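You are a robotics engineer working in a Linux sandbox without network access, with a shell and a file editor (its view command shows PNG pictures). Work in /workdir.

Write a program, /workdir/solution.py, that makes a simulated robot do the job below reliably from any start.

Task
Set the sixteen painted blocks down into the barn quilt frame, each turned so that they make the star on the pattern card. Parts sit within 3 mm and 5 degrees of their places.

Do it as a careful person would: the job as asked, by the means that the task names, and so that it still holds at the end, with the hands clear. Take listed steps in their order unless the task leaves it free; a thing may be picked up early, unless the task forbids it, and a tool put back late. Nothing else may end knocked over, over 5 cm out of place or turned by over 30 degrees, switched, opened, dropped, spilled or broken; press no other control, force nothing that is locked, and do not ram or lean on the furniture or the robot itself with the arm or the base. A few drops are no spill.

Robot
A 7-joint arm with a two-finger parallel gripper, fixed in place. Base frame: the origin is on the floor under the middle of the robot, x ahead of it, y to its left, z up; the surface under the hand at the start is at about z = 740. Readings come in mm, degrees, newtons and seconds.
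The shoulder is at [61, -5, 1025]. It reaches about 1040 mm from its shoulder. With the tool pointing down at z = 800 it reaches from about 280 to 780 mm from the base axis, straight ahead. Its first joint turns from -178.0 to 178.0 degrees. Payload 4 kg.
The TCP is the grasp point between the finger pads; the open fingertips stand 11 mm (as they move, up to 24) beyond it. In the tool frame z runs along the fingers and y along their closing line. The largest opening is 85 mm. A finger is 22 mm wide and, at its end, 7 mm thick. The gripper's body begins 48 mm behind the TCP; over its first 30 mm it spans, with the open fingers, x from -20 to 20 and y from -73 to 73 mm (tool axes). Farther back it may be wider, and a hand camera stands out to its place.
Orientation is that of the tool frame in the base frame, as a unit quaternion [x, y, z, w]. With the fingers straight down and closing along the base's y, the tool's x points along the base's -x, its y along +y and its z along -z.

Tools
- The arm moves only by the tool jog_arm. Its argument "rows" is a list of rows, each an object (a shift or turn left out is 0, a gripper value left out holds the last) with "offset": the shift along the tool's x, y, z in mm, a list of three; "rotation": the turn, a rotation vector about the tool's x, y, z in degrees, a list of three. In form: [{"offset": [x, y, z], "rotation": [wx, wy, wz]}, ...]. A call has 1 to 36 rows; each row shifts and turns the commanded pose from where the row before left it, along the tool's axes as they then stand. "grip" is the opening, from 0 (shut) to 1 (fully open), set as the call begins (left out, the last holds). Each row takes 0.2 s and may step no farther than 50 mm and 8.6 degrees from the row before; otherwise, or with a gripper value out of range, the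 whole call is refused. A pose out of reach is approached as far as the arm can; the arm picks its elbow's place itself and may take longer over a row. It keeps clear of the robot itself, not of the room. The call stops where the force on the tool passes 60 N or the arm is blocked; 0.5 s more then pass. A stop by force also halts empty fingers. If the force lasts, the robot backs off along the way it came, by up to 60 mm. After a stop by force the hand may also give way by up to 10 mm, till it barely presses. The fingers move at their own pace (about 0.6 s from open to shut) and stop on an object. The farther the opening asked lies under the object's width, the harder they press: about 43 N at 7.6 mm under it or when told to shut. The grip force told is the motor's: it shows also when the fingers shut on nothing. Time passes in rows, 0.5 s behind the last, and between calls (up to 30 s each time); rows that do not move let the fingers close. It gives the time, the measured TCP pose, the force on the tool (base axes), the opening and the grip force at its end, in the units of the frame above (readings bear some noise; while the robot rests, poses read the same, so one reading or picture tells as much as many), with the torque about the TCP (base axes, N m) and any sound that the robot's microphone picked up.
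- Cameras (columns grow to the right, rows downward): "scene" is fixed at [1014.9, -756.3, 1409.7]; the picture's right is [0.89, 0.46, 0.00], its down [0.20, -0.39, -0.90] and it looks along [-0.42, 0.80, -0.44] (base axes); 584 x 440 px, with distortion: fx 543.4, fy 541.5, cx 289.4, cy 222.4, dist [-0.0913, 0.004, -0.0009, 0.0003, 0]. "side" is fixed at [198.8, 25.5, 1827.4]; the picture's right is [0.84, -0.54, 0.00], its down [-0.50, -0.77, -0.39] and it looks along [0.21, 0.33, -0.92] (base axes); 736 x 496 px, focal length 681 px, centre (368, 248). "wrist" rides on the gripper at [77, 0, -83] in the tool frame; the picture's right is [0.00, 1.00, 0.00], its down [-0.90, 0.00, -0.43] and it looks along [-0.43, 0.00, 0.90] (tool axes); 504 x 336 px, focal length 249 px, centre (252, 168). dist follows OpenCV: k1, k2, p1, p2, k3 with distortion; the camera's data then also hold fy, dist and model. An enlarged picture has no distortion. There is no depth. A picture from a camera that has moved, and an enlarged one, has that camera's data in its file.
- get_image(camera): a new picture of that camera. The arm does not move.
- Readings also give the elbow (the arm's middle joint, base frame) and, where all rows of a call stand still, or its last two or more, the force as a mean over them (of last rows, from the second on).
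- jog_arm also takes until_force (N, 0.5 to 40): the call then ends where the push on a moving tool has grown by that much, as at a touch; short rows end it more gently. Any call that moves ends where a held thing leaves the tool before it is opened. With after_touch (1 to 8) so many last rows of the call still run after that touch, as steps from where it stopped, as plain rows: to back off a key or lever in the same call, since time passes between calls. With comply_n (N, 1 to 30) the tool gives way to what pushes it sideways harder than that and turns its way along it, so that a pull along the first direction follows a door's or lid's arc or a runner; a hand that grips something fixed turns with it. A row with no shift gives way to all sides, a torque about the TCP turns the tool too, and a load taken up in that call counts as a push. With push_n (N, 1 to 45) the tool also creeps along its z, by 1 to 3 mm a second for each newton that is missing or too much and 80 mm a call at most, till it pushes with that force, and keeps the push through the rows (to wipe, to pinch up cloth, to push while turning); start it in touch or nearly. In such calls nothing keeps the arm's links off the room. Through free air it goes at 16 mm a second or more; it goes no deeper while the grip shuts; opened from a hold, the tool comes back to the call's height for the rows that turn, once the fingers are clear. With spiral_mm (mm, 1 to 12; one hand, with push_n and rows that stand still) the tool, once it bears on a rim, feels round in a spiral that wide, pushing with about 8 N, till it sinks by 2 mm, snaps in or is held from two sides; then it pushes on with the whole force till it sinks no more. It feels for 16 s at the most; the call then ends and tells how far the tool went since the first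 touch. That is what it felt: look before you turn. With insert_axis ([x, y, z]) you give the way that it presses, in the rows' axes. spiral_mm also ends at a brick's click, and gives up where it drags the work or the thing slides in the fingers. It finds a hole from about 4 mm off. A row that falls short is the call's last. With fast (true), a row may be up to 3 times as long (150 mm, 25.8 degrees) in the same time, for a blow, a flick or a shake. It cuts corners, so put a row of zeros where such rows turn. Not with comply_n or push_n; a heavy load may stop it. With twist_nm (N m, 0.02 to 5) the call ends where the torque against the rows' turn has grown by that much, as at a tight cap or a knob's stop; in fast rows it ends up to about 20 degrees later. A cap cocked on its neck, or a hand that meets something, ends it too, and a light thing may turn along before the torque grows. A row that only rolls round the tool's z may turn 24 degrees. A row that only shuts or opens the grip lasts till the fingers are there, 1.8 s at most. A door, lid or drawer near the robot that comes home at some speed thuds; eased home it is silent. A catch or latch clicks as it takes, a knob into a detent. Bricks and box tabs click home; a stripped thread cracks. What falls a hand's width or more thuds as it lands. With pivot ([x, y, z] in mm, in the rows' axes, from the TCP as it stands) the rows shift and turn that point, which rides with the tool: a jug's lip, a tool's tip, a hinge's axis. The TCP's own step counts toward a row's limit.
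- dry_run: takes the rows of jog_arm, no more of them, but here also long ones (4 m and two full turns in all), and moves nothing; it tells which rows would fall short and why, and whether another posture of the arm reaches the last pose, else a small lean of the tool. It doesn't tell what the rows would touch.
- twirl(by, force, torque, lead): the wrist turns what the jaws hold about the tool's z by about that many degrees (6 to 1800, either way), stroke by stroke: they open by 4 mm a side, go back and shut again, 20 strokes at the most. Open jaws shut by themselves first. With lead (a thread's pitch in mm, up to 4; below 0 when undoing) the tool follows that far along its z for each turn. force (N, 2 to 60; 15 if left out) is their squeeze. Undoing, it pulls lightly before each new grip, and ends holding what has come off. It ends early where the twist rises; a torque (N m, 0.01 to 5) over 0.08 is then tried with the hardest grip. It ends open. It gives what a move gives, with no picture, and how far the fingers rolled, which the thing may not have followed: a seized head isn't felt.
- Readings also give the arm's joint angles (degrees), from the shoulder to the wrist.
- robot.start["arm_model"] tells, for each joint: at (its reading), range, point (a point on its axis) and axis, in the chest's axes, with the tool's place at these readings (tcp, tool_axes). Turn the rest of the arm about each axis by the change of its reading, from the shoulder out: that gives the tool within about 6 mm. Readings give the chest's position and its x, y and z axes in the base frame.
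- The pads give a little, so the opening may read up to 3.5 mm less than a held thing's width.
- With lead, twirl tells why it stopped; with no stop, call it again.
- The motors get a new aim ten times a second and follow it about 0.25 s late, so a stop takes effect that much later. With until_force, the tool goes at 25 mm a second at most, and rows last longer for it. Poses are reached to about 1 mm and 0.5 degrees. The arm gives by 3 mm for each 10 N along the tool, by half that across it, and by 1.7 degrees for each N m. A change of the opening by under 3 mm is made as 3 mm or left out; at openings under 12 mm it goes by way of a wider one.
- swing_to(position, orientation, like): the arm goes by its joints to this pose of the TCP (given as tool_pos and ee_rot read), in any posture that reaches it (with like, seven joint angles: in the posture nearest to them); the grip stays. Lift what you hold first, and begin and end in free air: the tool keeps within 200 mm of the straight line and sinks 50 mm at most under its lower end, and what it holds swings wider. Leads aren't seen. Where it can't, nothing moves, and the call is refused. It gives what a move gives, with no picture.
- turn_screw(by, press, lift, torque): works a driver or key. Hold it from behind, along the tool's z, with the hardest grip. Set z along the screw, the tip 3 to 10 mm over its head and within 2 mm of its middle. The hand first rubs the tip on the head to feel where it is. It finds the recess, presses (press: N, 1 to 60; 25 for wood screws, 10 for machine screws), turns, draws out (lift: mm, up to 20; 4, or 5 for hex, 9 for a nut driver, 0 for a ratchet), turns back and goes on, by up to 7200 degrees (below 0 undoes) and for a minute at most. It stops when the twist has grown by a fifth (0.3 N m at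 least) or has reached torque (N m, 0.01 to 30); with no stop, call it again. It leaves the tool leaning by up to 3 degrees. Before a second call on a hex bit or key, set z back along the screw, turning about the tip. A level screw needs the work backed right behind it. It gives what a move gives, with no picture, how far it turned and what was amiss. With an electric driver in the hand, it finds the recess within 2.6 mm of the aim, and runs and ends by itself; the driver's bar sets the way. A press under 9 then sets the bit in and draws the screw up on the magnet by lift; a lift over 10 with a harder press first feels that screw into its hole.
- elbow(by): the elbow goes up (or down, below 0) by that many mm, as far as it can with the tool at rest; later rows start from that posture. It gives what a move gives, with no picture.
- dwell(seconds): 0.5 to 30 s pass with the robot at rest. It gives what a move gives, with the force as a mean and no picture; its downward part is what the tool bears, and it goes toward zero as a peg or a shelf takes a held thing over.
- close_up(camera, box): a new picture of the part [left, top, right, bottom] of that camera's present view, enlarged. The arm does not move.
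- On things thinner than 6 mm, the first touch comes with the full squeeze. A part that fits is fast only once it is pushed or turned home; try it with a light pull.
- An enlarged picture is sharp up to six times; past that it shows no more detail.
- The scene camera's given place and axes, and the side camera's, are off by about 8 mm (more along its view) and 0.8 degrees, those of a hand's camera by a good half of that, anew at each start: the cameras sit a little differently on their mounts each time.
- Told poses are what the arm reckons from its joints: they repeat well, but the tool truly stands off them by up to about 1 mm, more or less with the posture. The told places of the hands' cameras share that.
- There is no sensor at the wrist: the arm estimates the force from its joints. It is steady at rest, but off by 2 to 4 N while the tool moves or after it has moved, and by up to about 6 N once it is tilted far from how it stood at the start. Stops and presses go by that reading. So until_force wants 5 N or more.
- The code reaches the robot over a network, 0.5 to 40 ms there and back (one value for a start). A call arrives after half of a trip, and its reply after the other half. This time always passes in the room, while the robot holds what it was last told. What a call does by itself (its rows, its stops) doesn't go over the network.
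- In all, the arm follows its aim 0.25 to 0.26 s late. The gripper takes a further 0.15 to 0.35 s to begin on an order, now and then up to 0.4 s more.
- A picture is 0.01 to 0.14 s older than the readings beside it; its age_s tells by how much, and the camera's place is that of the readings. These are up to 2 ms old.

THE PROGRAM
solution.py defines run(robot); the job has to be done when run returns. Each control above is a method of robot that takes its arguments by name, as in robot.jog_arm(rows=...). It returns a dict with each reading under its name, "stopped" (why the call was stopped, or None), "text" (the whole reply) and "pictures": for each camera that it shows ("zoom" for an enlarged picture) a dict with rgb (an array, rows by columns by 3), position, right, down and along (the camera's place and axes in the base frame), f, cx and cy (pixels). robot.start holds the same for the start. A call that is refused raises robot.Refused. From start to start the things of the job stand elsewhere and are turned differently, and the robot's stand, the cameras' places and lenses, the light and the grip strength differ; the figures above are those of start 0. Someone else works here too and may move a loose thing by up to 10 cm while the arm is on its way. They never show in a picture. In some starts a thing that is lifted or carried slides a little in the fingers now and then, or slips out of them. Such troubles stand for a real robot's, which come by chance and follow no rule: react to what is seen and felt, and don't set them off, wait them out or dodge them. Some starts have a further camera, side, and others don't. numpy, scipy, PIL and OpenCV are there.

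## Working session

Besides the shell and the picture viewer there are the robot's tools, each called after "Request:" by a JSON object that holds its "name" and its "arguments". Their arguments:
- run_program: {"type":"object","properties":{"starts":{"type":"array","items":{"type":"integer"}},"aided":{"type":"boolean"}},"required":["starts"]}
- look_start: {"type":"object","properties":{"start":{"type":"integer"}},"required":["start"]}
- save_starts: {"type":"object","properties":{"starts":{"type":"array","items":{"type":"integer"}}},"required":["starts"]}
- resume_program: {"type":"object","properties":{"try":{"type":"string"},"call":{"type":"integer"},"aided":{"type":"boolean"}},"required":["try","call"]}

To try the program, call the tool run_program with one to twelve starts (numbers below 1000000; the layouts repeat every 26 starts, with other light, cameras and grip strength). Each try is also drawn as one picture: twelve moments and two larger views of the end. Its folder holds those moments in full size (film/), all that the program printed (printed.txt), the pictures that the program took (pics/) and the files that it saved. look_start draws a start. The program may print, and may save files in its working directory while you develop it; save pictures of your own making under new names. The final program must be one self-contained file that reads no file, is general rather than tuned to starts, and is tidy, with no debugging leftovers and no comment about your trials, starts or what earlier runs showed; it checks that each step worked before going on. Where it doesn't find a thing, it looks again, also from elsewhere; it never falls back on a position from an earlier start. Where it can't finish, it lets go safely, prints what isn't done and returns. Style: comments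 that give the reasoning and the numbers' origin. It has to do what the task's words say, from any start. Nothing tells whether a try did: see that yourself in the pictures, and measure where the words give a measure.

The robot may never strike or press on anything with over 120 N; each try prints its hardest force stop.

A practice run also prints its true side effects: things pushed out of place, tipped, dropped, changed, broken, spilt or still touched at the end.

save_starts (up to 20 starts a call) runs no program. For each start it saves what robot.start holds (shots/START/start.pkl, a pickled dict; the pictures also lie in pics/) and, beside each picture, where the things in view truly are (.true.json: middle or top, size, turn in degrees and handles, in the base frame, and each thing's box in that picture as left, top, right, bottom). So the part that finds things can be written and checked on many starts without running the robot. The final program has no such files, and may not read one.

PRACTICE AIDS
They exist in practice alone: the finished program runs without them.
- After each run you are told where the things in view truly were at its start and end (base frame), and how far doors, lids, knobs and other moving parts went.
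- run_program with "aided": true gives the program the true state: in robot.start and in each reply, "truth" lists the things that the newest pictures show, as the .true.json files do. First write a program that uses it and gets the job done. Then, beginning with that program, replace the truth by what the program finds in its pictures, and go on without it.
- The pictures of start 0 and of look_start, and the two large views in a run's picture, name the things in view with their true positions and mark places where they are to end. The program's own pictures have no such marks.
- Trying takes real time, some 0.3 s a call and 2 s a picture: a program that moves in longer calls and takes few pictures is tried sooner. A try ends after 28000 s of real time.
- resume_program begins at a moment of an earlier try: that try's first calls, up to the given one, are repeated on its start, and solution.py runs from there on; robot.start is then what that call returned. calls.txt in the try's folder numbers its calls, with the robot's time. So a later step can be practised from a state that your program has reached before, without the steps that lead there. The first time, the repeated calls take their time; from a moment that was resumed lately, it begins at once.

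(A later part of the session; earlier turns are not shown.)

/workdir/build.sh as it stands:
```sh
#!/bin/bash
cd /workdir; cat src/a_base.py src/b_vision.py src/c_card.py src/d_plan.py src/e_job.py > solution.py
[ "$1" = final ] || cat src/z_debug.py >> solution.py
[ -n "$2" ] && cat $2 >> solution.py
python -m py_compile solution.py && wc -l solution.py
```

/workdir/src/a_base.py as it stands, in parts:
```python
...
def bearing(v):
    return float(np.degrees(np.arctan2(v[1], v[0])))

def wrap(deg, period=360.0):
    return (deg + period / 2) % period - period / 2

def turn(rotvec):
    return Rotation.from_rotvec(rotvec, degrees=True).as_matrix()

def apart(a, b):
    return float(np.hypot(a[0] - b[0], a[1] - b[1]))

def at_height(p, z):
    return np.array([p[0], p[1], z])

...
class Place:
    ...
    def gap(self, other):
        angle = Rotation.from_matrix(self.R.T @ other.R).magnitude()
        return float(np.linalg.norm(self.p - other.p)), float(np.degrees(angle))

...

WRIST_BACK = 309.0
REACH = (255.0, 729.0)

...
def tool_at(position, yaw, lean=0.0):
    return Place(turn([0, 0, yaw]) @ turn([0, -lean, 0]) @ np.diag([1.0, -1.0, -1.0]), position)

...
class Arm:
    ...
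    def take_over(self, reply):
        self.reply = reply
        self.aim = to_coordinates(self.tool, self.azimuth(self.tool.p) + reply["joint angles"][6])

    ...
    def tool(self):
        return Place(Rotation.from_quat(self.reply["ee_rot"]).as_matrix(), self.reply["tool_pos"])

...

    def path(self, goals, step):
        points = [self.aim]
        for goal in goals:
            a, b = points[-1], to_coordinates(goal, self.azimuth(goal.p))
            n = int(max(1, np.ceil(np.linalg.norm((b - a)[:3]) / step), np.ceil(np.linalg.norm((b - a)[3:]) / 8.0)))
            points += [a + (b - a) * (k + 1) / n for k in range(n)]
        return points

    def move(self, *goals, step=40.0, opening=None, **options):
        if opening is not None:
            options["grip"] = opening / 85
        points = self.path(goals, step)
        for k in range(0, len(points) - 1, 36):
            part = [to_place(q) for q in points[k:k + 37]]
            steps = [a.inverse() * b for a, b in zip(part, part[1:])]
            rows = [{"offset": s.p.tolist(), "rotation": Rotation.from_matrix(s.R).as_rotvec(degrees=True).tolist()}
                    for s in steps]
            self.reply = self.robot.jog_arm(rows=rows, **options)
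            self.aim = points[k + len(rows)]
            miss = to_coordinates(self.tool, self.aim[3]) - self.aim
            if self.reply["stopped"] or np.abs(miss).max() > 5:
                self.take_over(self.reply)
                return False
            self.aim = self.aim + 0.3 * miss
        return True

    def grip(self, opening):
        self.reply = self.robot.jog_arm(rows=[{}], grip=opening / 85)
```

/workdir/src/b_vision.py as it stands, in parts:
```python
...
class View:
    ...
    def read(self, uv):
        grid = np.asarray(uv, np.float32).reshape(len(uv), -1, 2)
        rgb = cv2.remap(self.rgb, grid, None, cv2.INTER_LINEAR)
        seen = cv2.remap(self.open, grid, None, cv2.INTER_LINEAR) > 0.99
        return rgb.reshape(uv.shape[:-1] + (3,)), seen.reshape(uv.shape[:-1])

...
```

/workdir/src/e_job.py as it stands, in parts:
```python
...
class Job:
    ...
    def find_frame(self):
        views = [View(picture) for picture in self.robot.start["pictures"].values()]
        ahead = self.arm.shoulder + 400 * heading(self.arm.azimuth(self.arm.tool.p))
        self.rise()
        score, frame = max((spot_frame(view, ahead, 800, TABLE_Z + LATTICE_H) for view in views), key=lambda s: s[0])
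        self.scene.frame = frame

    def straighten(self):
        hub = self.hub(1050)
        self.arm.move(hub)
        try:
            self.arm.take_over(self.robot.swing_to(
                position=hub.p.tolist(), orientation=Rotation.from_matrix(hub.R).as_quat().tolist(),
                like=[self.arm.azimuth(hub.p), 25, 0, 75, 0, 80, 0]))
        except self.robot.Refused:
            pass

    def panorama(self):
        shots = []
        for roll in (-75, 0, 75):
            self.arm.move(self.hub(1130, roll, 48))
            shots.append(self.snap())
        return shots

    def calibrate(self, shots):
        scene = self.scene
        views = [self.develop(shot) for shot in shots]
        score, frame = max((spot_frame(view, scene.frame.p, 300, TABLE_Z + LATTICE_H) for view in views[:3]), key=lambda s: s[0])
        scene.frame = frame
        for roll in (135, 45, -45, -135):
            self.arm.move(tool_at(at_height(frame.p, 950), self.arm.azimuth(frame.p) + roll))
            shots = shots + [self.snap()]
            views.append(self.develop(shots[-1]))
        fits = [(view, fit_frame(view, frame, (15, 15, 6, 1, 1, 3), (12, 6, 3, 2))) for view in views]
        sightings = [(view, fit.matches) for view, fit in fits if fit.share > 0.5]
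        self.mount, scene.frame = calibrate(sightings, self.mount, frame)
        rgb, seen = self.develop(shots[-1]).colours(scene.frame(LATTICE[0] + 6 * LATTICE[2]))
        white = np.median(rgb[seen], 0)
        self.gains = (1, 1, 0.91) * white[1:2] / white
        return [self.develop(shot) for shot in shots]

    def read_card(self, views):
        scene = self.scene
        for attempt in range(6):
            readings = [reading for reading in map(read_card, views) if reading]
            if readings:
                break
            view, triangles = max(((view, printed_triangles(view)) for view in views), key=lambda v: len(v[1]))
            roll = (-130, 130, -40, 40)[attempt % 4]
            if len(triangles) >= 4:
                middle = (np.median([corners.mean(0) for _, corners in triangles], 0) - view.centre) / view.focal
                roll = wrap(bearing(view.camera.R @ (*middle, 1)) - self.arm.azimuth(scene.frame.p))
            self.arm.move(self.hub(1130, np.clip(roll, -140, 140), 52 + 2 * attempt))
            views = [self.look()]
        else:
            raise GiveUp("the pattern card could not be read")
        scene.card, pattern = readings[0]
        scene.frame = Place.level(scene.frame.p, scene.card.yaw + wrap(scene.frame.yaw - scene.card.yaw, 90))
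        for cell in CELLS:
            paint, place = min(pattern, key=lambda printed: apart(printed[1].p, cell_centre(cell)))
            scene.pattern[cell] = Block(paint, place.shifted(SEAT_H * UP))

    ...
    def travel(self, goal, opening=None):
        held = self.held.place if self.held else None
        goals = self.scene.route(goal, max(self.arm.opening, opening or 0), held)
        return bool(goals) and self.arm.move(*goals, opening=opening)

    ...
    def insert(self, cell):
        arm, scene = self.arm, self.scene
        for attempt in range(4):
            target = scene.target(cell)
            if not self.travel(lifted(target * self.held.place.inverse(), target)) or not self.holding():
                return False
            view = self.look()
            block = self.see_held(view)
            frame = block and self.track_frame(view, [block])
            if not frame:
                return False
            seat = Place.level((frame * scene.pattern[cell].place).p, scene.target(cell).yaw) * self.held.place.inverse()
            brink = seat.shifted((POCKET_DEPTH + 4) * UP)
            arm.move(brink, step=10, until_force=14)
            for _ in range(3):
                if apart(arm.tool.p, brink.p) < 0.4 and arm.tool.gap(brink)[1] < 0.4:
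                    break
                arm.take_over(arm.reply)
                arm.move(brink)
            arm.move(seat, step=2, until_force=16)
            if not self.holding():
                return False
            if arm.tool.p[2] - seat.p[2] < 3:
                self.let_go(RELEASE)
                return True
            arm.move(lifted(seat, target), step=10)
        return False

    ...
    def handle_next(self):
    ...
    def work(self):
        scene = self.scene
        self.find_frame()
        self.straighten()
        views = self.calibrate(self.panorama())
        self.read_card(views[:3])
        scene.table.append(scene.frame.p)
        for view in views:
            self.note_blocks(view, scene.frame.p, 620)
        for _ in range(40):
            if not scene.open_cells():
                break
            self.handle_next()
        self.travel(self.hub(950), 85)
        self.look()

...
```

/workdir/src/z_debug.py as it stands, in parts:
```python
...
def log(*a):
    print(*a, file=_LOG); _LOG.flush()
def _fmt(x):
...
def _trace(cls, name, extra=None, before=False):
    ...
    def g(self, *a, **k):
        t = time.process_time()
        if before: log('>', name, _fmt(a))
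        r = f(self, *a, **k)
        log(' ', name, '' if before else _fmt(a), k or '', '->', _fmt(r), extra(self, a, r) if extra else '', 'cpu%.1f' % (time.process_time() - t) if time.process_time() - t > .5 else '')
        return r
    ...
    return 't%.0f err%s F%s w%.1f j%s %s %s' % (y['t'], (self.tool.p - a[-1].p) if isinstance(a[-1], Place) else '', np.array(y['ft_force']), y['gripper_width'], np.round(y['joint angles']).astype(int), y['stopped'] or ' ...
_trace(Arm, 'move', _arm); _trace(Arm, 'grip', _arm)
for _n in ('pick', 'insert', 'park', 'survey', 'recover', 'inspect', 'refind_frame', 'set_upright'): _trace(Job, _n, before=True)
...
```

```bash
cd /workdir && cut -c1-260 runs/007_start13/dev.txt; cat runs/007_start13/printed.txt; tail -5 runs/007_start13/calls.txt
```

```text
  move [P([ 161.2  430.5 1050. ] y180.0 t0.1)] {'opening': 85} -> True t1 err[-0.1  0.2  0.1] F[-0.3  0.9  1.6] w85.2 j[ 73  19  -5  83   2  78 102]   
  move [P([ 486.5  220.  1050. ] y27.3 t0.0)]  -> True t7 err[ 0.2 -1.5 -0.7] F[-0.2  0.3 -0.6] w85.2 j[ 48  25  33  76 -14  82  12]   
  move [P([ 486.5  220.  1130. ] y-47.7 t48.0)]  -> True t13 err[0.  0.1 0.3] F[0.8 0.9 0.2] w85.2 j[  68   24   19   80   40   85 -103]   
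  shot 0
  move [P([ 486.5  220.  1130. ] y27.3 t48.0)]  -> True t16 err[ 0.5 -0.5  0.2] F[1.6 0.1 0.2] w85.2 j[ 64  -9  32 117  16  23 -14]   
  shot 1
  move [P([ 486.5  220.  1130. ] y102.3 t48.0)]  -> True t19 err[-0.4  0.2  0. ] F[-0.2  0.1 -1.2] w85.2 j[137 -52  87  81  11  74  63]   
  shot 2
  move [P([419.5 169.4 950. ] y160.2 t0.0)]  -> True t22 err[ 0.7  0.3 -0.1] F[0.4 0.1 0.4] w85.2 j[153 -45  94 105  46  77  89]   
  shot 3
  move [P([419.5 169.4 950. ] y70.2 t0.0)]  -> True t25 err[0.4 0.  0.2] F[-0.7  2.  -0.6] w85.2 j[159 -29 118 105  28  63  19]   
  shot 4
  move [P([419.5 169.4 950. ] y-19.8 t0.0)]  -> True t28 err[0.3 0.5 0.1] F[ 0.4 -0.7  0.2] w85.2 j[163 -26 125 105  24  62 -67]   
  shot 5
  move [P([419.5 169.4 950. ] y-109.8 t0.0)]  -> True t31 err[ 0.2  0.5 -0.3] F[-0.9 -0.1 -1.1] w85.2 j[ 166  -24  130  105   21   60 -154]   
  shot 6
  read_card [[view, view, view]]  -> None [P([740.   87.8 877.1] y-2.2 t59.9), P([410.  173.2 761.2] y-4.5 t0.0), P([ 79.4  -4.  -75.3] y91.2 t25.6)][1. 1. 1.] 
  note_blocks [view, [410.  173.2 761.2], 620]  -> [red:P([331.  -28.2 751. ] y-139.6 t0.0), red:P([ 549.2 -145.8  751. ] y-167.2 t0.0), blue:P([ 283.7 -125.1  751. ] y-131.6 t0.0), green:P([604.3 -15.7 751. ] y81.0 t0.0), green:P([606.2  70.1 751. ] y-6.5 t0.
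  note_blocks [view, [410.  173.2 761.2], 620]  -> [red:P([ 679.4 -129.6  751. ] y117.0 t0.0), green:P([638.2 443.6 751. ] y129.5 t0.0), red:P([551.1 516.2 751. ] y21.6 t0.0), red:P([382.8 568.1 751. ] y166.8 t0.0), green:P([390.6 483.7 751. ] y104.9 t0.0), re
  note_blocks [view, [410.  173.2 761.2], 620]  -> [red:P([268.9 464.3 751. ] y-17.4 t0.0), red:P([490.6 430.1 751. ] y-117.5 t0.0), red:P([383.3 568.3 751. ] y166.7 t0.0), green:P([391.1 483.9 751. ] y105.9 t0.0), red:P([551.6 516.  751. ] y21.3 t0.0), green:
  note_blocks [view, [410.  173.2 761.2], 620]  -> [red:P([331.6 -29.1 751.1] y-139.8 t0.0), green:P([606.5  70.2 751. ] y-6.7 t0.0), green:P([605.2 -15.7 751. ] y81.9 t0.0), blue:P([ 467.7 -185.2  751. ] y45.1 t0.0)]  cpu1.7
  note_blocks [view, [410.  173.2 761.2], 620]  -> [red:P([331.1 -28.8 751. ] y-140.0 t0.0), green:P([604.5 -16.3 751. ] y81.3 t0.0), blue:P([ 283.6 -125.5  751. ] y-131.7 t0.0), green:P([606.2  69.4 751.1] y-6.8 t0.0)]  cpu1.8
  note_blocks [view, [410.  173.2 761.2], 620]  -> [red:P([330.9 -28.5 751. ] y-139.9 t0.0), green:P([390.7 485.1 751. ] y105.6 t0.0), red:P([490.5 431.  751. ] y-117.6 t0.0), blue:P([354. 387. 751.] y75.6 t0.0)]  cpu1.7
  note_blocks [view, [410.  173.2 761.2], 620]  -> [green:P([390.4 483.1 751. ] y105.2 t0.0), green:P([606.6  70.5 751. ] y-6.5 t0.0), red:P([489.6 429.8 751. ] y-117.2 t0.0)]  cpu1.9
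> pick [blue:P([ 467.7 -185.2  751. ] y45.1 t0.0), G(c0.3 P([ 0.   0.  22.1] y0.0 t0.0) o62 d1)]
  move [P([ 467.7 -185.1  843.1] y45.1 t0.0)] {'opening': np.float64(62.0)} -> True t49 err[ 0.7 -0.3  1.5] F[-0.3 -0.1  0.8] w62.4 j[111 -61 100 104  63  75  16]   
  shot 7
  note_blocks [view, [ 467.7 -185.2  751. ], 140]  -> [blue:P([ 467.1 -184.5  751.1] y45.2 t0.0), red:P([ 549.5 -145.3  751.1] y-167.3 t0.0)]  
  move [P([ 467.1 -184.5  808.2] y45.2 t0.0), P([ 467.1 -184.5  773.2] y45.2 t0.0)] {'until_force': 14} -> True t53 err[0.6 0.1 0.6] F[-0.5  0.6  1.1] w61.9 j[113 -67 107 107  72  68  12]   
  grip [34.0]  -> None t54 err F[-0.3  0.7  1.3] w46.0 j[113 -67 107 107  72  68  12]   
  move [P([ 467.1 -184.5  823.1] y45.2 t0.0)] {'step': 20} -> True t55 err[ 0.4 -0.1  0.5] F[ 1.  -0.8 -0.7] w46.0 j[112 -63 102 106  66  72  15]   
  pick   -> True  
> insert [[2, 1]]
  move [P([382.9 205.2 823.7] y-4.6 t0.3)] {'opening': None} -> True t58 err[-0.4 -0.1 -0.5] F[-0.8 -0.7  1. ] w46.0 j[168 -47 115 118  56  54 -89]   
  shot 8
  see_held [view]  -> P([383.2 205.3 802.8] y-4.8 t0.6) blue:P([ 0.6 -0.4 20.4] y0.3 t0.8) 
  track_frame [view, [P([383.2 205.3 802.8] y-4.8 t0.6)]]  -> P([410.3 172.7 761.3] y-4.4 t0.1)  
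  move [P([381.8 204.7 796.5] y-4.1 t0.8)] {'step': 10, 'until_force': 14} -> True t60 err[-1.1 -0.1 -1.3] F[-0.3 -0.2  0.4] w46.0 j[170 -49 119 120  61  50 -93]   
  move [P([381.8 204.7 796.5] y-4.1 t0.8)]  -> True t60 err[0.6 0.2 0.2] F[-0.3  0.8  0.2] w46.0 j[171 -49 119 120  61  50 -93]   
  move [P([381.8 204.7 796.5] y-4.1 t0.8)]  -> True t61 err[ 0.3 -0.3  0.1] F[0.2 0.  0. ] w46.0 j[170 -49 119 120  61  50 -92]   
  move [P([381.8 204.7 796.5] y-4.1 t0.8)]  -> True t62 err[-0.4  0.5  0.3] F[0.7 0.4 0.5] w46.0 j[171 -49 119 120  60  50 -93]   
  move [P([381.8 204.7 785.5] y-4.1 t0.8)] {'step': 2, 'until_force': 16} -> True t64 err[-0.   0.2  2.4] F[1.3 1.4 6. ] w46.0 j[171 -50 120 120  62  49 -94]   
  grip [50.0]  -> None t65 err F[ 0.6 -0.1  0.8] w49.9 j[171 -50 120 120  62  49 -94]   
  move [P([381.8 204.7 807.8] y-4.4 t0.5), P([381.2 204.9 857.8] y-4.4 t0.5)] {'step': 15} -> True t67 err[0.3 0.4 0.4] F[ 0.8 -0.7 -0.1] w49.9 j[165 -44 110 117  51  57 -86]   
  insert   -> True  
  shot 9
  track_frame [view, [P([382.7 205.  765.2] y-4.4 t0.0)]]  -> P([410.2 173.1 761.3] y-4.5 t0.0)  
  note_blocks [view, [382.6 205.3 765.2], 60]  -> [blue:P([381.8 204.9 765.2] y-4.5 t0.0)]  
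> pick [blue:P([354. 387. 751.] y75.6 t0.0), G(c0.0 P([ 0.   0.  22.1] y0.0 t0.0) o62 d1)]
  move [P([354.  386.9 843.1] y75.6 t0.0)] {'opening': np.float64(62.0)} -> False t69 err[  15.8 -103.3    8.3] F[-0.2 -0.5 -0.3] w61.9 j[176 -63  94 109  66  78 -71]   
  pick   -> False  
> pick [blue:P([354. 387. 751.] y75.6 t0.0), G(c0.0 P([ 0.   0.  22.1] y0.0 t0.0) o62 d1)]
  move [P([354.  386.9 843.1] y75.6 t0.0)] {'opening': np.float64(62.0)} -> False t70 err[  17.2 -103.1    8.4] F[ 0.2 -0.5 -0.3] w61.9 j[175 -63  94 110  66  78 -71]   
  pick   -> False  
> pick [blue:P([354. 387. 751.] y75.6 t0.0), G(c0.0 P([ 0.   0.  22.1] y0.0 t0.0) o62 d1)]
  move [P([354.  386.9 843.1] y75.6 t0.0)] {'opening': np.float64(62.0)} -> False t70 err[  17.7 -102.1    8.3] F[-0.4 -0.5 -0.7] w61.9 j[175 -63  94 109  66  78 -71]   
  pick   -> False  
> pick [blue:P([354. 387. 751.] y75.6 t0.0), G(c0.0 P([ 0.   0.  22.1] y0.0 t0.0) o62 d1)]
  move [P([354.  386.9 843.1] y75.6 t0.0)] {'opening': np.float64(62.0)} -> False t71 err[  18.1 -101.3    8.3] F[-1.1 -0.8 -0.2] w61.9 j[176 -63  94 109  66  78 -70]   
  pick   -> False  
> pick [blue:P([354. 387. 751.] y75.6 t0.0), G(c0.0 P([ 0.   0.  22.1] y0.0 t0.0) o62 d1)]
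  move [P([354.  386.9 843.1] y75.6 t0.0)] {'opening': np.float64(62.0)} -> False t72 err[  18.5 -100.5    9.4] F[-0.5  0.8 -0.1] w61.9 j[175 -63  94 109  66  78 -70]   
  pick   -> False  
> pick [blue:P([354. 387. 751.] y75.6 t0.0), G(c0.0 P([ 0.   0.  22.1] y0.0 t0.0) o62 d1)]
  move [P([354.  386.9 843.1] y75.6 t0.0)] {'opening': np.float64(62.0)} -> False t73 err[ 19.  -99.6   9.3] F[-0.9  0.3 -0.2] w61.9 j[175 -63  94 109  66  78 -70]   
  pick   -> False  
> pick [blue:P([354. 387. 751.] y75.6 t0.0), G(c0.0 P([ 0.   0.  22.1] y0.0 t0.0) o62 d1)]
  move [P([354.  386.9 843.1] y75.6 t0.0)] {'opening': np.float64(62.0)} -> False t74 err[ 19.5 -98.5   9.2] F[ 1.1 -0.9  0.1] w61.9 j[176 -62  95 109  66  77 -68]   
  pick   -> False  
> pick [blue:P([354. 387. 751.] y75.6 t0.0), G(c0.0 P([ 0.   0.  22.1] y0.0 t0.0) o62 d1)]
  move [P([354.  386.9 843.1] y75.6 t0.0)] {'opening': np.float64(62.0)} -> False t75 err[ 20.1 -97.9   9.4] F[ 0.  -0.5 -0.1] w61.9 j[175 -62  94 109  66  77 -68]   
  pick   -> False  
> pick [blue:P([354. 387. 751.] y75.6 t0.0), G(c0.0 P([ 0.   0.  22.1] y0.0 t0.0) o62 d1)]
  move [P([354.  386.9 843.1] y75.6 t0.0)] {'opening': np.float64(62.0)} -> False t76 err[ 20.3 -97.    9.1] F[-0.4 -1.1  0.8] w61.9 j[175 -62  94 109  66  77 -68]   
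  pick   -> False  
> pick [blue:P([354. 387. 751.] y75.6 t0.0), G(c0.0 P([ 0.   0.  22.1] y0.0 t0.0) o62 d1)]
  move [P([354.  386.9 843.1] y75.6 t0.0)] {'opening': np.float64(62.0)} -> False t77 err[ 20.6 -96.6   9.1] F[0.  0.3 0.8] w61.9 j[175 -63  94 109  66  77 -67]   
  pick   -> False  
> pick [blue:P([354. 387. 751.] y75.6 t0.0), G(c0.0 P([ 0.   0.  22.1] y0.0 t0.0) o62 d1)]
  move [P([354.  386.9 843.1] y75.6 t0.0)] {'opening': np.float64(62.0)} -> False t78 err[ 21.3 -95.4  10.2] F[ 0.1  0.2 -0.3] w61.9 j[175 -61  96 109  65  75 -66]   
  pick   -> False  
> pick [blue:P([354. 387. 751.] y75.6 t0.0), G(c0.0 P([ 0.   0.  22.1] y0.0 t0.0) o62 d1)]
  move [P([354.  386.9 843.1] y75.6 t0.0)] {'opening': np.float64(62.0)} -> False t78 err[ 21.4 -95.3  10.2] F[ 0.6 -0.4  1. ] w61.9 j[175 -65  92 109  68  79 -68]   
  pick   -> False  
> pick [blue:P([354. 387. 751.] y75.6 t0.0), G(c0.0 P([ 0.   0.  22.1] y0.0 t0.0) o62 d1)]
  move [P([354.  386.9 843.1] y75.6 t0.0)] {'opening': np.float64(62.0)} -> False t79 err[ 22.2 -93.4   9.9] F[-0.6 -0.2 -0.8] w61.9 j[176 -66  91 109  69  81 -68]   
  pick   -> False  
> pick [blue:P([354. 387. 751.] y75.6 t0.0), G(c0.0 P([ 0.   0.  22.1] y0.0 t0.0) o62 d1)]
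  move [P([354.  386.9 843.1] y75.6 t0.0)] {'opening': np.float64(62.0)} -> False t80 err[ 23.  -92.7   9.7] F[-0.7 -0.6  0.7] w61.9 j[176 -66  91 109  69  81 -68]   
  pick   -> False  
> pick [blue:P([354. 387. 751.] y75.6 t0.0), G(c0.0 P([ 0.   0.  22.1] y0.0 t0.0) o62 d1)]
  move [P([354.  386.9 843.1] y75.6 t0.0)] {'opening': np.float64(62.0)} -> False t81 err[ 22.9 -92.8   9.6] F[-0.6 -0.6  0.8] w61.9 j[176 -66  91 109  69  81 -68]   
  pick   -> False  
> pick [blue:P([354. 387. 751.] y75.6 t0.0), G(c0.0 P([ 0.   0.  22.1] y0.0 t0.0) o62 d1)]
  move [P([354.  386.9 843.1] y75.6 t0.0)] {'opening': np.float64(62.0)} -> False t82 err[ 24.2 -92.6   9.7] F[ 0.6 -0.3 -0.1] w61.9 j[175 -66  90 109  69  80 -67]   
  pick   -> False  
> pick [blue:P([354. 387. 751.] y75.6 t0.0), G(c0.0 P([ 0.   0.  22.1] y0.0 t0.0) o62 d1)]
  move [P([354.  386.9 843.1] y75.6 t0.0)] {'opening': np.float64(62.0)} -> False t83 err[ 24.9 -91.   10.5] F[ 0.2 -0.5  1. ] w61.9 j[175 -66  90 109  69  80 -67]   
  pick   -> False  
> pick [blue:P([354. 387. 751.] y75.6 t0.0), G(c0.0 P([ 0.   0.  22.1] y0.0 t0.0) o62 d1)]
  move [P([354.  386.9 843.1] y75.6 t0.0)] {'opening': np.float64(62.0)} -> False t84 err[ 25.5 -90.3  10.9] F[-0.1 -0.6  0.2] w61.9 j[176 -66  91 108  69  81 -66]   
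  pick   -> False  
> pick [blue:P([354. 387. 751.] y75.6 t0.0), G(c0.0 P([ 0.   0.  22.1] y0.0 t0.0) o62 d1)]
  move [P([354.  386.9 843.1] y75.6 t0.0)] {'opening': np.float64(62.0)} -> False t85 err[ 26.  -89.7  11.4] F[-0.6 -0.5 -0.4] w61.9 j[175 -66  91 108  69  80 -66]   
  pick   -> False  
> pick [blue:P([354. 387. 751.] y75.6 t0.0), G(c0.0 P([ 0.   0.  22.1] y0.0 t0.0) o62 d1)]
  move [P([354.  386.9 843.1] y75.6 t0.0)] {'opening': np.float64(62.0)} -> False t86 err[ 27.8 -89.3  11.4] F[-0.3  0.   0.2] w61.9 j[175 -66  91 108  69  80 -66]   
  pick   -> False  
> pick [blue:P([354. 387. 751.] y75.6 t0.0), G(c0.0 P([ 0.   0.  22.1] y0.0 t0.0) o62 d1)]
  move [P([354.  386.9 843.1] y75.6 t0.0)] {'opening': np.float64(62.0)} -> False t87 err[ 28.6 -87.5  11.4] F[ 0.  -1.  -0.5] w61.9 j[175 -66  91 108  69  80 -65]   
  pick   -> False  
> pick [blue:P([354. 387. 751.] y75.6 t0.0), G(c0.0 P([ 0.   0.  22.1] y0.0 t0.0) o62 d1)]
  move [P([354.  386.9 843.1] y75.6 t0.0)] {'opening': np.float64(62.0)} -> False t88 err[ 28.8 -86.8  11.6] F[ 0.2 -0.3 -0.1] w61.9 j[175 -66  91 108  69  80 -65]   
  pick   -> False  
> pick [blue:P([354. 387. 751.] y75.6 t0.0), G(c0.0 P([ 0.   0.  22.1] y0.0 t0.0) o62 d1)]
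  move [P([354.  386.9 843.1] y75.6 t0.0)] {'opening': np.float64(62.0)} -> False t88 err[ 30.2 -85.8  12.2] F[ 0.2 -1.4  0.2] w61.9 j[175 -66  91 108  69  80 -64]   
  pick   -> False  
> pick [blue:P([354. 387. 751.] y75.6 t0.0), G(c0.0 P([ 0.   0.  22.1] y0.0 t0.0) o62 d1)]
  move [P([354.  386.9 843.1] y75.6 t0.0)] {'opening': np.float64(62.0)} -> False t89 err[ 31.3 -85.2  12. ] F[ 0.2 -1.6  1. ] w61.9 j[175 -66  91 108  69  79 -64]   
  pick   -> False  
> pick [blue:P([354. 387. 751.] y75.6 t0.0), G(c0.0 P([ 0.   0.  22.1] y0.0 t0.0) o62 d1)]
  move [P([354.  386.9 843.1] y75.6 t0.0)] {'opening': np.float64(62.0)} -> False t90 err[ 31.7 -84.5  13.1] F[-0.2 -0.5 -0.7] w61.9 j[175 -66  91 108  69  79 -64]   
  pick   -> False  
> pick [blue:P([354. 387. 751.] y75.6 t0.0), G(c0.0 P([ 0.   0.  22.1] y0.0 t0.0) o62 d1)]
  move [P([354.  386.9 843.1] y75.6 t0.0)] {'opening': np.float64(62.0)} -> False t91 err[ 32.3 -83.6  13. ] F[-0.5 -0.6 -1.6] w61.9 j[175 -66  91 108  69  80 -64]   
  pick   -> False  
> pick [blue:P([354. 387. 751.] y75.6 t0.0), G(c0.0 P([ 0.   0.  22.1] y0.0 t0.0) o62 d1)]
  move [P([354.  386.9 843.1] y75.6 t0.0)] {'opening': np.float64(62.0)} -> False t92 err[ 33.3 -83.2  13. ] F[ 0.  -1.5  0.3] w61.9 j[175 -66  91 108  70  79 -64]   
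  pick   -> False  
> pick [blue:P([354. 387. 751.] y75.6 t0.0), G(c0.0 P([ 0.   0.  22.1] y0.0 t0.0) o62 d1)]
  move [P([354.  386.9 843.1] y75.6 t0.0)] {'opening': np.float64(62.0)} -> False t93 err[ 34.1 -81.7  13.3] F[ 0.1 -1.1 -0.3] w61.9 j[176 -66  91 108  70  79 -64]   
  pick   -> False  
> pick [blue:P([354. 387. 751.] y75.6 t0.0), G(c0.0 P([ 0.   0.  22.1] y0.0 t0.0) o62 d1)]
  move [P([354.  386.9 843.1] y75.6 t0.0)] {'opening': np.float64(62.0)} -> False t94 err[ 35.4 -81.5  14.3] F[ 0.2 -0.8  0.2] w61.9 j[175 -66  91 107  70  79 -63]   
  pick   -> False  
> pick [blue:P([354. 387. 751.] y75.6 t0.0), G(c0.0 P([ 0.   0.  22.1] y0.0 t0.0) o62 d1)]
  move [P([354.  386.9 843.1] y75.6 t0.0)] {'opening': np.float64(62.0)} -> False t95 err[ 36.1 -80.3  14.1] F[0.  0.2 0.1] w61.9 j[176 -66  91 107  70  79 -63]   
  pick   -> False  
> pick [blue:P([354. 387. 751.] y75.6 t0.0), G(c0.0 P([ 0.   0.  22.1] y0.0 t0.0) o62 d1)]
  move [P([354.  386.9 843.1] y75.6 t0.0)] {'opening': np.float64(62.0)} -> False t96 err[ 36.8 -80.1  14.3] F[ 0.  -0.8 -0.3] w61.9 j[175 -66  91 108  70  79 -62]   
  pick   -> False  
> pick [blue:P([354. 387. 751.] y75.6 t0.0), G(c0.0 P([ 0.   0.  22.1] y0.0 t0.0) o62 d1)]
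  move [P([354.  386.9 843.1] y75.6 t0.0)] {'opening': np.float64(62.0)} -> False t96 err[ 37.2 -79.2  14.1] F[-0.7 -0.9 -0.8] w61.9 j[175 -66  91 107  70  79 -62]   
  pick   -> False  
> pick [blue:P([354. 387. 751.] y75.6 t0.0), G(c0.0 P([ 0.   0.  22.1] y0.0 t0.0) o62 d1)]
  move [P([354.  386.9 843.1] y75.6 t0.0)] {'opening': np.float64(62.0)} -> False t97 err[ 38.7 -78.7  15.2] F[-0.9 -0.4 -1.4] w61.9 j[175 -66  91 107  70  79 -62]   
  pick   -> False  
> pick [blue:P([354. 387. 751.] y75.6 t0.0), G(c0.0 P([ 0.   0.  22.1] y0.0 t0.0) o62 d1)]
  move [P([354.  386.9 843.1] y75.6 t0.0)] {'opening': np.float64(62.0)} -> False t98 err[ 39.1 -78.   15.2] F[ 0.3 -0.8  0. ] w61.9 j[175 -66  90 107  70  79 -62]   
  pick   -> False  
> pick [blue:P([354. 387. 751.] y75.6 t0.0), G(c0.0 P([ 0.   0.  22.1] y0.0 t0.0) o62 d1)]
  move [P([354.  386.9 843.1] y75.6 t0.0)] {'opening': np.float64(62.0)} -> False t99 err[ 39.6 -77.   15.8] F[ 1.   0.2 -0.8] w61.9 j[175 -66  91 107  70  78 -61]   
  pick   -> False  
> pick [blue:P([354. 387. 751.] y75.6 t0.0), G(c0.0 P([ 0.   0.  22.1] y0.0 t0.0) o62 d1)]
  move [P([354.  386.9 843.1] y75.6 t0.0)] {'opening': np.float64(62.0)} -> False t100 err[ 41.1 -76.2  15.8] F[ 0.7 -0.6 -0.3] w61.9 j[175 -66  91 107  70  78 -60]   
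  pick   -> False  
> pick [blue:P([354. 387. 751.] y75.6 t0.0), G(c0.0 P([ 0.   0.  22.1] y0.0 t0.0) o62 d1)]
  move [P([354.  386.9 843.1] y75.6 t0.0)] {'opening': np.float64(62.0)} -> False t101 err[ 41.7 -75.6  15.7] F[ 1.  -0.4  0. ] w61.9 j[175 -66  91 107  70  78 -60]   
  pick   -> False  
> pick [blue:P([354. 387. 751.] y75.6 t0.0), G(c0.0 P([ 0.   0.  22.1] y0.0 t0.0) o62 d1)]
  move [P([354.  386.9 843.1] y75.6 t0.0)] {'opening': np.float64(62.0)} -> False t102 err[ 42.1 -74.8  16.1] F[-0.7 -1.6  0.5] w61.9 j[175 -66  91 107  70  78 -60]   
  pick   -> False  
> pick [blue:P([354. 387. 751.] y75.6 t0.0), G(c0.0 P([ 0.   0.  22.1] y0.0 t0.0) o62 d1)]
  move [P([354.  386.9 843.1] y75.6 t0.0)] {'opening': np.float64(62.0)} -> False t103 err[ 42.  -74.7  16.1] F[-0.7 -1.6  0.5] w61.9 j[175 -66  91 107  70  78 -60]   
  pick   -> False  
  move [P([490.2 212.6 950. ] y26.3 t0.0)] {'opening': 85} -> True t104 err[1.1 0.4 0.2] F[-0.4 -0.2 -0.5] w84.8 j[164 -60  87  89  60  93 -48]   
  shot 10
seated 1 loose 15 t 104.3 shots 11
69 100.8 s jog_arm
70 101.7 s jog_arm
71 102.6 s jog_arm
72 104.3 s jog_arm
73 104.3 s get_image
```

```bash
cd /workdir && python - <<'E'
s=open('src/a_base.py').read()
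s=s.replace('''WRIST_BACK = 309.0
''','''UPPER_ARM, FOREARM, WRIST_BACK = 420.0, 314.0, 309.0
''')
s=s.replace('''    def path(self, goals, step):''','''    def upright_posture(self, tool):
        wrist = tool((0, 0, -WRIST_BACK)) - self.shoulder
        d = np.clip(np.linalg.norm(wrist), *REACH)
        spread = np.arccos((UPPER_ARM ** 2 + d ** 2 - FOREARM ** 2) / (2 * UPPER_ARM * d))
        j2 = np.degrees(np.arctan2(np.hypot(*wrist[:2]), wrist[2]) - spread)
        j4 = np.degrees(np.arccos((d ** 2 - UPPER_ARM ** 2 - FOREARM ** 2) / (2 * UPPER_ARM * FOREARM)))
        forearm = turn([0, 0, bearing(wrist)]) @ turn([0, j2 + j4, 0])
        a, b, c = Rotation.from_matrix(forearm.T @ tool.R @ turn([0, 0, 180])).as_euler("ZYZ", degrees=True)
        if abs(a) > 90:
            a, b, c = a + 180, -b, c + 180
        return np.array([bearing(wrist), j2, 0.0, j4, wrap(-a), b, wrap(-c)])

    def twisted(self):
        return np.abs(self.reply["joint angles"] - self.upright_posture(self.tool))[[0, 2, 4]].max() > 50

    def swing(self, goal):
        try:
            self.take_over(self.robot.swing_to(position=goal.p.tolist(), like=self.upright_posture(goal).tolist(),
                                               orientation=Rotation.from_matrix(goal.R).as_quat().tolist()))
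        except self.robot.Refused:
            self.move(goal)

    def path(self, goals, step):''')
s=s.replace("def move(self, *goals, step=40.0, opening=None, **options):","def move(self, *goals, step=40.0, rest=0, opening=None, **options):")
s=s.replace("        points = self.path(goals, step)\n","        points = self.path(goals + goals[-1:] * rest, step)\n")
s=s.replace('''    def grip(self, opening):''','''    def trim(self, goal):
        for _ in range(3):
            if apart(self.tool.p, goal.p) < 0.4 and self.tool.gap(goal)[1] < 0.4:
                break
            self.move(goal, rest=2)

    def grip(self, opening):''')
s=s.replace("self.aim + 0.3 * miss","self.aim + 0.4 * miss")
open('src/a_base.py','w').write(s)
s=open('src/e_job.py').read()
a=s.index('    def straighten'); b=s.index('    def panorama')
s=s[:a]+'''    def straighten(self):
        hub = self.hub(980)
        if self.travel(hub):
            self.arm.swing(hub)

'''+s[b:]
s=s.replace("self.arm.move(self.hub(1130, roll, 48))","self.arm.swing(self.hub(1130, roll, 48))")
s=s.replace("self.arm.move(self.hub(1130, np.clip","self.arm.swing(self.hub(1130, np.clip")
s=s.replace("self.arm.move(tool_at(at_height(frame.p, 950)","self.arm.swing(tool_at(at_height(frame.p, 950)")
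s=s.replace("""        self.find_frame()
        self.straighten()
""","""        self.find_frame()
        self.arm.move(self.hub(1050))
        self.arm.swing(self.hub(1050))
""")
a=s.index('            for _ in range(3):\n                if apart(arm.tool.p, brink'); b=s.index('            arm.move(seat, step=2')
s=s[:a]+"            arm.trim(brink)\n"+s[b:]
s=s.replace("arm.move(brink, step=10, until_force=14)","arm.move(brink, step=10, rest=2, until_force=14)")
s=s.replace("""                break
            self.handle_next()""","""                break
            if self.arm.twisted():
                self.straighten()
            self.handle_next()""")
s=s.replace("for _ in range(40):","for _ in range(26):")
open('src/e_job.py','w').write(s)
s=open('src/z_debug.py').read()
s=s.replace("_trace(Arm, 'grip', _arm)","_trace(Arm, 'grip', _arm); _trace(Arm, 'swing', _arm)")
s=s.replace("log(' ', name, '' if before else _fmt(a), k or '', '->'","log(' ', name, '' if before else _fmt(a[-1:] if name == 'move' else [x for x in a if not isinstance(x, View)]), '->'")
open('src/z_debug.py','w').write(s)
E
./build.sh dev
```

```text
1005 solution.py
```

Request:
{"name": "run_program", "arguments": {"starts": [13]}}

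```text
start 13: the program ran to its end; ended at 466 s after 283 calls; force stops 0; side effects: none; picture: runs/008_start13/film.png
truly, at the start (base frame, mm): barn quilt frame middle [410.0, 174.0, 750.0], turned 86.0 degrees; quilt block middle [285.0, -125.0, 751.0], turned 48.0 degrees; quilt block middle [468.0, -184.0, 751.0], turned -135.0 degrees; quilt block middle [354.0, 386.0, 751.0], turned -104.0 degrees; quilt block middle [333.0, -206.0, 751.0], turned -135.0 degrees; quilt block middle [490.0, 430.0, 751.0], turned 63.0 degrees; quilt block middle [269.0, 464.0, 751.0], turned 163.0 degrees; quilt block middle [550.0, -145.0, 751.0], turned 13.0 degrees; quilt block middle [383.0, 568.0, 751.0], turned -13.0 degrees; quilt block middle [680.0, -129.0, 751.0], turned -64.0 degrees; quilt block middle [666.0, -209.0, 751.0], turned 167.0 degrees; quilt block middle [332.0, -28.0, 751.0], turned 40.0 degrees; quilt block middle [551.0, 516.0, 751.0], turned -159.0 degrees; quilt block middle [606.0, 71.0, 751.0], turned 173.0 degrees; quilt block middle [391.0, 484.0, 751.0], turned -75.0 degrees; quilt block middle [638.0, 444.0, 751.0], turned -51.0 degrees
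truly, at the end (base frame, mm): barn quilt frame middle [410.0, 174.0, 750.0], turned 86.0 degrees; quilt block middle [438.0, 141.0, 765.0], turned -4.0 degrees; quilt block middle [382.0, 206.0, 765.0], turned 176.0 degrees; quilt block middle [378.0, 146.0, 765.0], turned -94.0 degrees; quilt block middle [442.0, 201.0, 765.0], turned 86.0 degrees; quilt block middle [322.0, 210.0, 765.0], turned -4.0 degrees; quilt block middle [497.0, 136.0, 765.0], turned 176.0 degrees; quilt block middle [434.0, 81.0, 765.0], turned -4.0 degrees; quilt block middle [447.0, 261.0, 765.0], turned -94.0 degrees; quilt block middle [503.0, 196.0, 765.0], turned 85.0 degrees; quilt block middle [387.0, 266.0, 765.0], turned 176.0 degrees; quilt block middle [374.0, 86.0, 765.0], turned 85.0 degrees; quilt block middle [318.0, 150.0, 765.0], turned -94.0 degrees; quilt block middle [313.0, 90.0, 765.0], turned 175.0 degrees; quilt block middle [507.0, 256.0, 765.0], turned -4.0 degrees; quilt block middle [327.0, 271.0, 765.0], turned 86.0 degrees
seated 16 loose 0 t 465.6 shots 67
```

View /workdir/runs/008_start13/film.png

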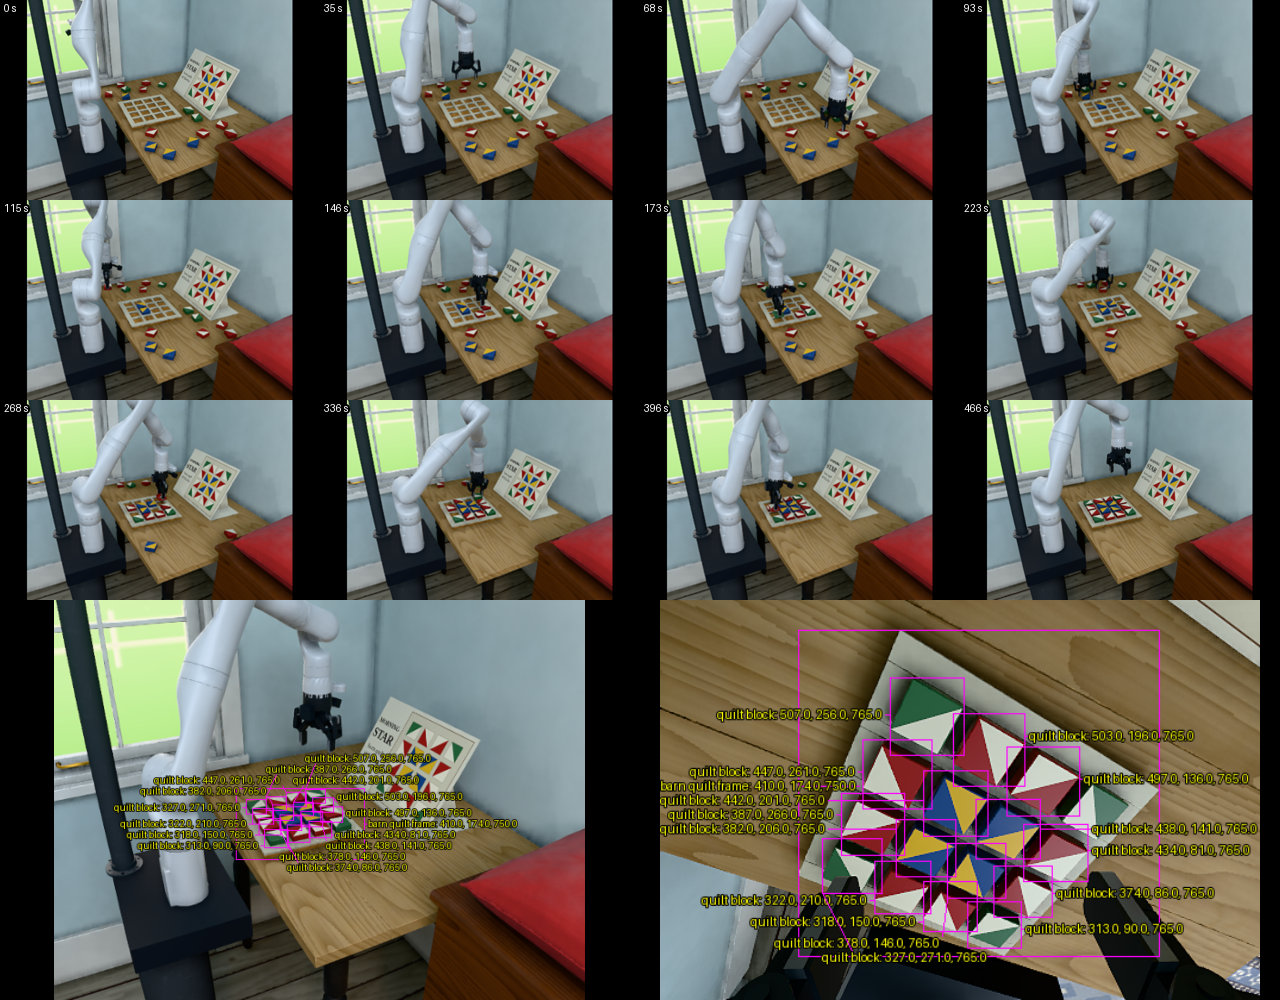

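```bash
cd /workdir; f=runs/008_start13/dev.txt; grep -c "> pick" $f; grep "swing" $f | cut -c1-170 | tail -12; grep "see_held" $f | sed 's/.*) \([a-z]*:P\)/\1/' | cut -c1-60 | paste - - - ; grep -B1 "grip \[50" $f | grep move | sed 's/.*-> //' | cut -c1-100; grep "False\|None  " $f | head | cut -c1-200
```

```text
22
  swing [P([ 486.5  220.  1050. ] y27.3 t0.0)] -> None t10 err[ 0.3  0.1 -0.4] F[-0.5  0.4  0.6] w85.2 j[27 24  0 75  0 81  0]   
  swing [P([ 486.5  220.  1130. ] y-47.7 t48.0)] -> None t16 err[-0.3 -0.4  0.2] F[1.2 1.5 0.2] w85.2 j[  56   24    1   79   46   90 -108]   
  swing [P([ 486.5  220.  1130. ] y27.3 t48.0)] -> None t19 err[ 0.2 -0.2  0.1] F[-0.1  0.   0.3] w85.2 j[ 50  -7  20 117  10  22  -9]   
  swing [P([ 486.5  220.  1130. ] y102.3 t48.0)] -> None t26 err[ 0.4 -0.3  0.1] F[-0.1  0.6 -1.2] w85.2 j[ -1  24   0  79 -46  91 109]   
  swing [P([399.5 169.4 950. ] y161.5 t0.0)] -> None t29 err[-0.1 -0.3 -0.4] F[-0.1  1.7  1. ] w85.2 j[ 23  16  -4 107   1  57 134]   
  swing [P([399.5 169.4 950. ] y71.5 t0.0)] -> None t35 err[ 0.2 -0.1 -0.3] F[-0.8 -0.2 -1.3] w85.2 j[ 26  16   0 107   0  58  46]   
  swing [P([399.5 169.4 950. ] y-18.5 t0.0)] -> None t40 err[-0.   0.5 -0.1] F[-1.7  0.7 -0.2] w85.2 j[ 28  16   2 107  -1  57 -44]   
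  swing [P([399.5 169.4 950. ] y-108.5 t0.0)] -> None t45 err[ 0.3  0.  -0.1] F[-0.2 -0.4  0.2] w85.2 j[  26   16    0  107    0   57 -135]   
  swing [P([490.3 212.5 980. ] y26.3 t0.0)] -> None t460 err[ 0.2  0.3 -0.4] F[ 0.7  0.6 -0.5] w49.9 j[26 26 -1 85  0 69  0]   
blue:P([ 1.6  0.1 20.6] y-0.1 t0.2) 	blue:P([ 0.1  0.1 20.6] y0.2 t0.2) 	red:P([ 0.5 -0.2 20.1] y0.6 t0.7) 
red:P([-0.4  0.1 20.9] y-180.0 t0.5) 	green:P([ 0.4 -0.  21.2] y-90.2 t0.5) 	green:P([ 0.4  0.1 20.5] y-0.2 t0.5) 
blue:P([ 0.6  0.2 26.8] y0.0 t0.6) 	red:P([ 0.5  0.1 21.1] y-179.9 t0.6) 	red:P([ 0.3 -0.2 21.4] y90.1 t0.3) 
red:P([ 1.3 -0.1 21.1] y89.7 t0.3) 	red:P([-0.2 -0.  20.7] y89.8 t0.3) 	blue:P([ 0.5  0.1 21. ] y180.0 t0.3) 
green:P([-0.1  0.1 22.1] y-90.0 t0.2) 	red:P([-1.2  0.2 22.1] y-90.2 t12.1) 	red:P([ 0.5  0.2 21.7] y-90.2 t5.8) 
red:P([ 1.5  0.2 24.3] y-90.2 t4.0) 	red:P([ 1.1  0.1 25.4] y-90.2 t1.9) 	green:P([-1.7  0.1 22.9] y-89.8 t18.8) 
True t83 err[0.  0.2 1.1] F[ 2.4 -0.6  3.7] w46.0 j[ 27  34  -7 118   9  28 -46]   
True t101 err[0.1 0.2 0.8] F[ 0.7 -1.1  3.5] w46.0 j[  4  35 -28 123  34  29  27]   
True t124 err[0.3 0.5 1.9] F[0.4 2.3 3.7] w46.0 j[ 10  40 -10 104  12  37 -32]   
True t143 err[ 0.4 -0.1  0.6] F[-0.1 -0.7  2.3] w46.0 j[  5  35 -10 117  11  30 -27]   
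True t160 err[0.2 0.1 0.6] F[0.  0.2 2.2] w46.0 j[  4  38  -9 108  10  34 -24]   
True t180 err[-0.1 -0.3  1. ] F[ 1.  -0.1  3.1] w46.0 j[ 15  27  -6 138  13  15 -37]   
True t203 err[0.2 0.3 1. ] F[ 0.2 -0.7  2.6] w46.0 j[  29   37    1  108   -1   35 -122]   
True t231 err[0.7 0.2 0.7] F[ 0.9 -0.6  3.5] w46.0 j[ 26  32 -17 126  23  24 -66]   
True t249 err[0.6 0.1 0.5] F[ 0.3 -0.8  3.1] w46.0 j[  3  31 -17 128  23  23 -43]   
True t275 err[0.3 0.5 0.6] F[ 0.6 -0.2  4.8] w46.0 j[ 12  44 -18  97  18  42 -44]   
True t298 err[-0.1 -0.3  0.8] F[-0.1 -0.5  2.8] w46.0 j[ 14  44 -38 110  40  41  10]   
True t318 err[0.4 0.2 0.8] F[-1.   0.6  4.2] w46.0 j[  9  37 -16 114  19  32 -43]   
True t340 err[ 0.7 -0.   1.1] F[ 0.2 -0.7  3.5] w46.0 j[  8  52 -39  90  39  52  26]   
True t372 err[-0.   0.3  1.6] F[-0.7 -0.2  4.5] w46.0 j[ 38  37  -3 112  26  24 -68]   
True t428 err[ 0.1 -0.   1.4] F[ 0.2 -0.5  3.3] w46.0 j[ 25  27  -8 134  16  18 -52]   
True t450 err[0.  0.3 1.6] F[-1.5  0.4  3.3] w46.0 j[ -1  61 -63 103  42  61  99]   
  pick  -> False  
  move [P([381.9 563.8 826.5] y76.8 t12.0)] -> False t352 err[ 0.5 -4.9 -7.1] F[ -0.5 -10.3  -5. ] w46.0 j[ 40  56 -37  72  34  50  -3]   
  pick  -> False  
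  move [P([373.9 544.1 842.7] y70.5 t12.0)] -> False t355 err[-2.3  6.1  6.9] F[ 0.8 -0.5 -0.4] w62.8 j[ 42  51 -34  74  32  52 -10]   
  pick  -> False  
  move [P([551.3 514.6 823.9] y-68.3 t6.0)] -> False t385 err[ 0.8 -0.   1.2] F[-0.8 -1.   0.5] w34.0 j[  44   67    1   33   -7   78 -110] stopped in row 3: the held thing left the tool; the commande
  pick  -> False  
  track_frame [[P([319.1 150.7 797.5] y85.8 t1.6)]] -> None  
  insert  -> False  
  move [P([330.5 373.7 774.4] y54.1 t4.0)] -> False t408 err[0.8 0.4 6.4] F[ 0.4 -0.1  0.7] w46.0 j[ 37  46 -27  98  26  46 -22] stopped in row 11: the force on the tool changed by as much as was aske
```

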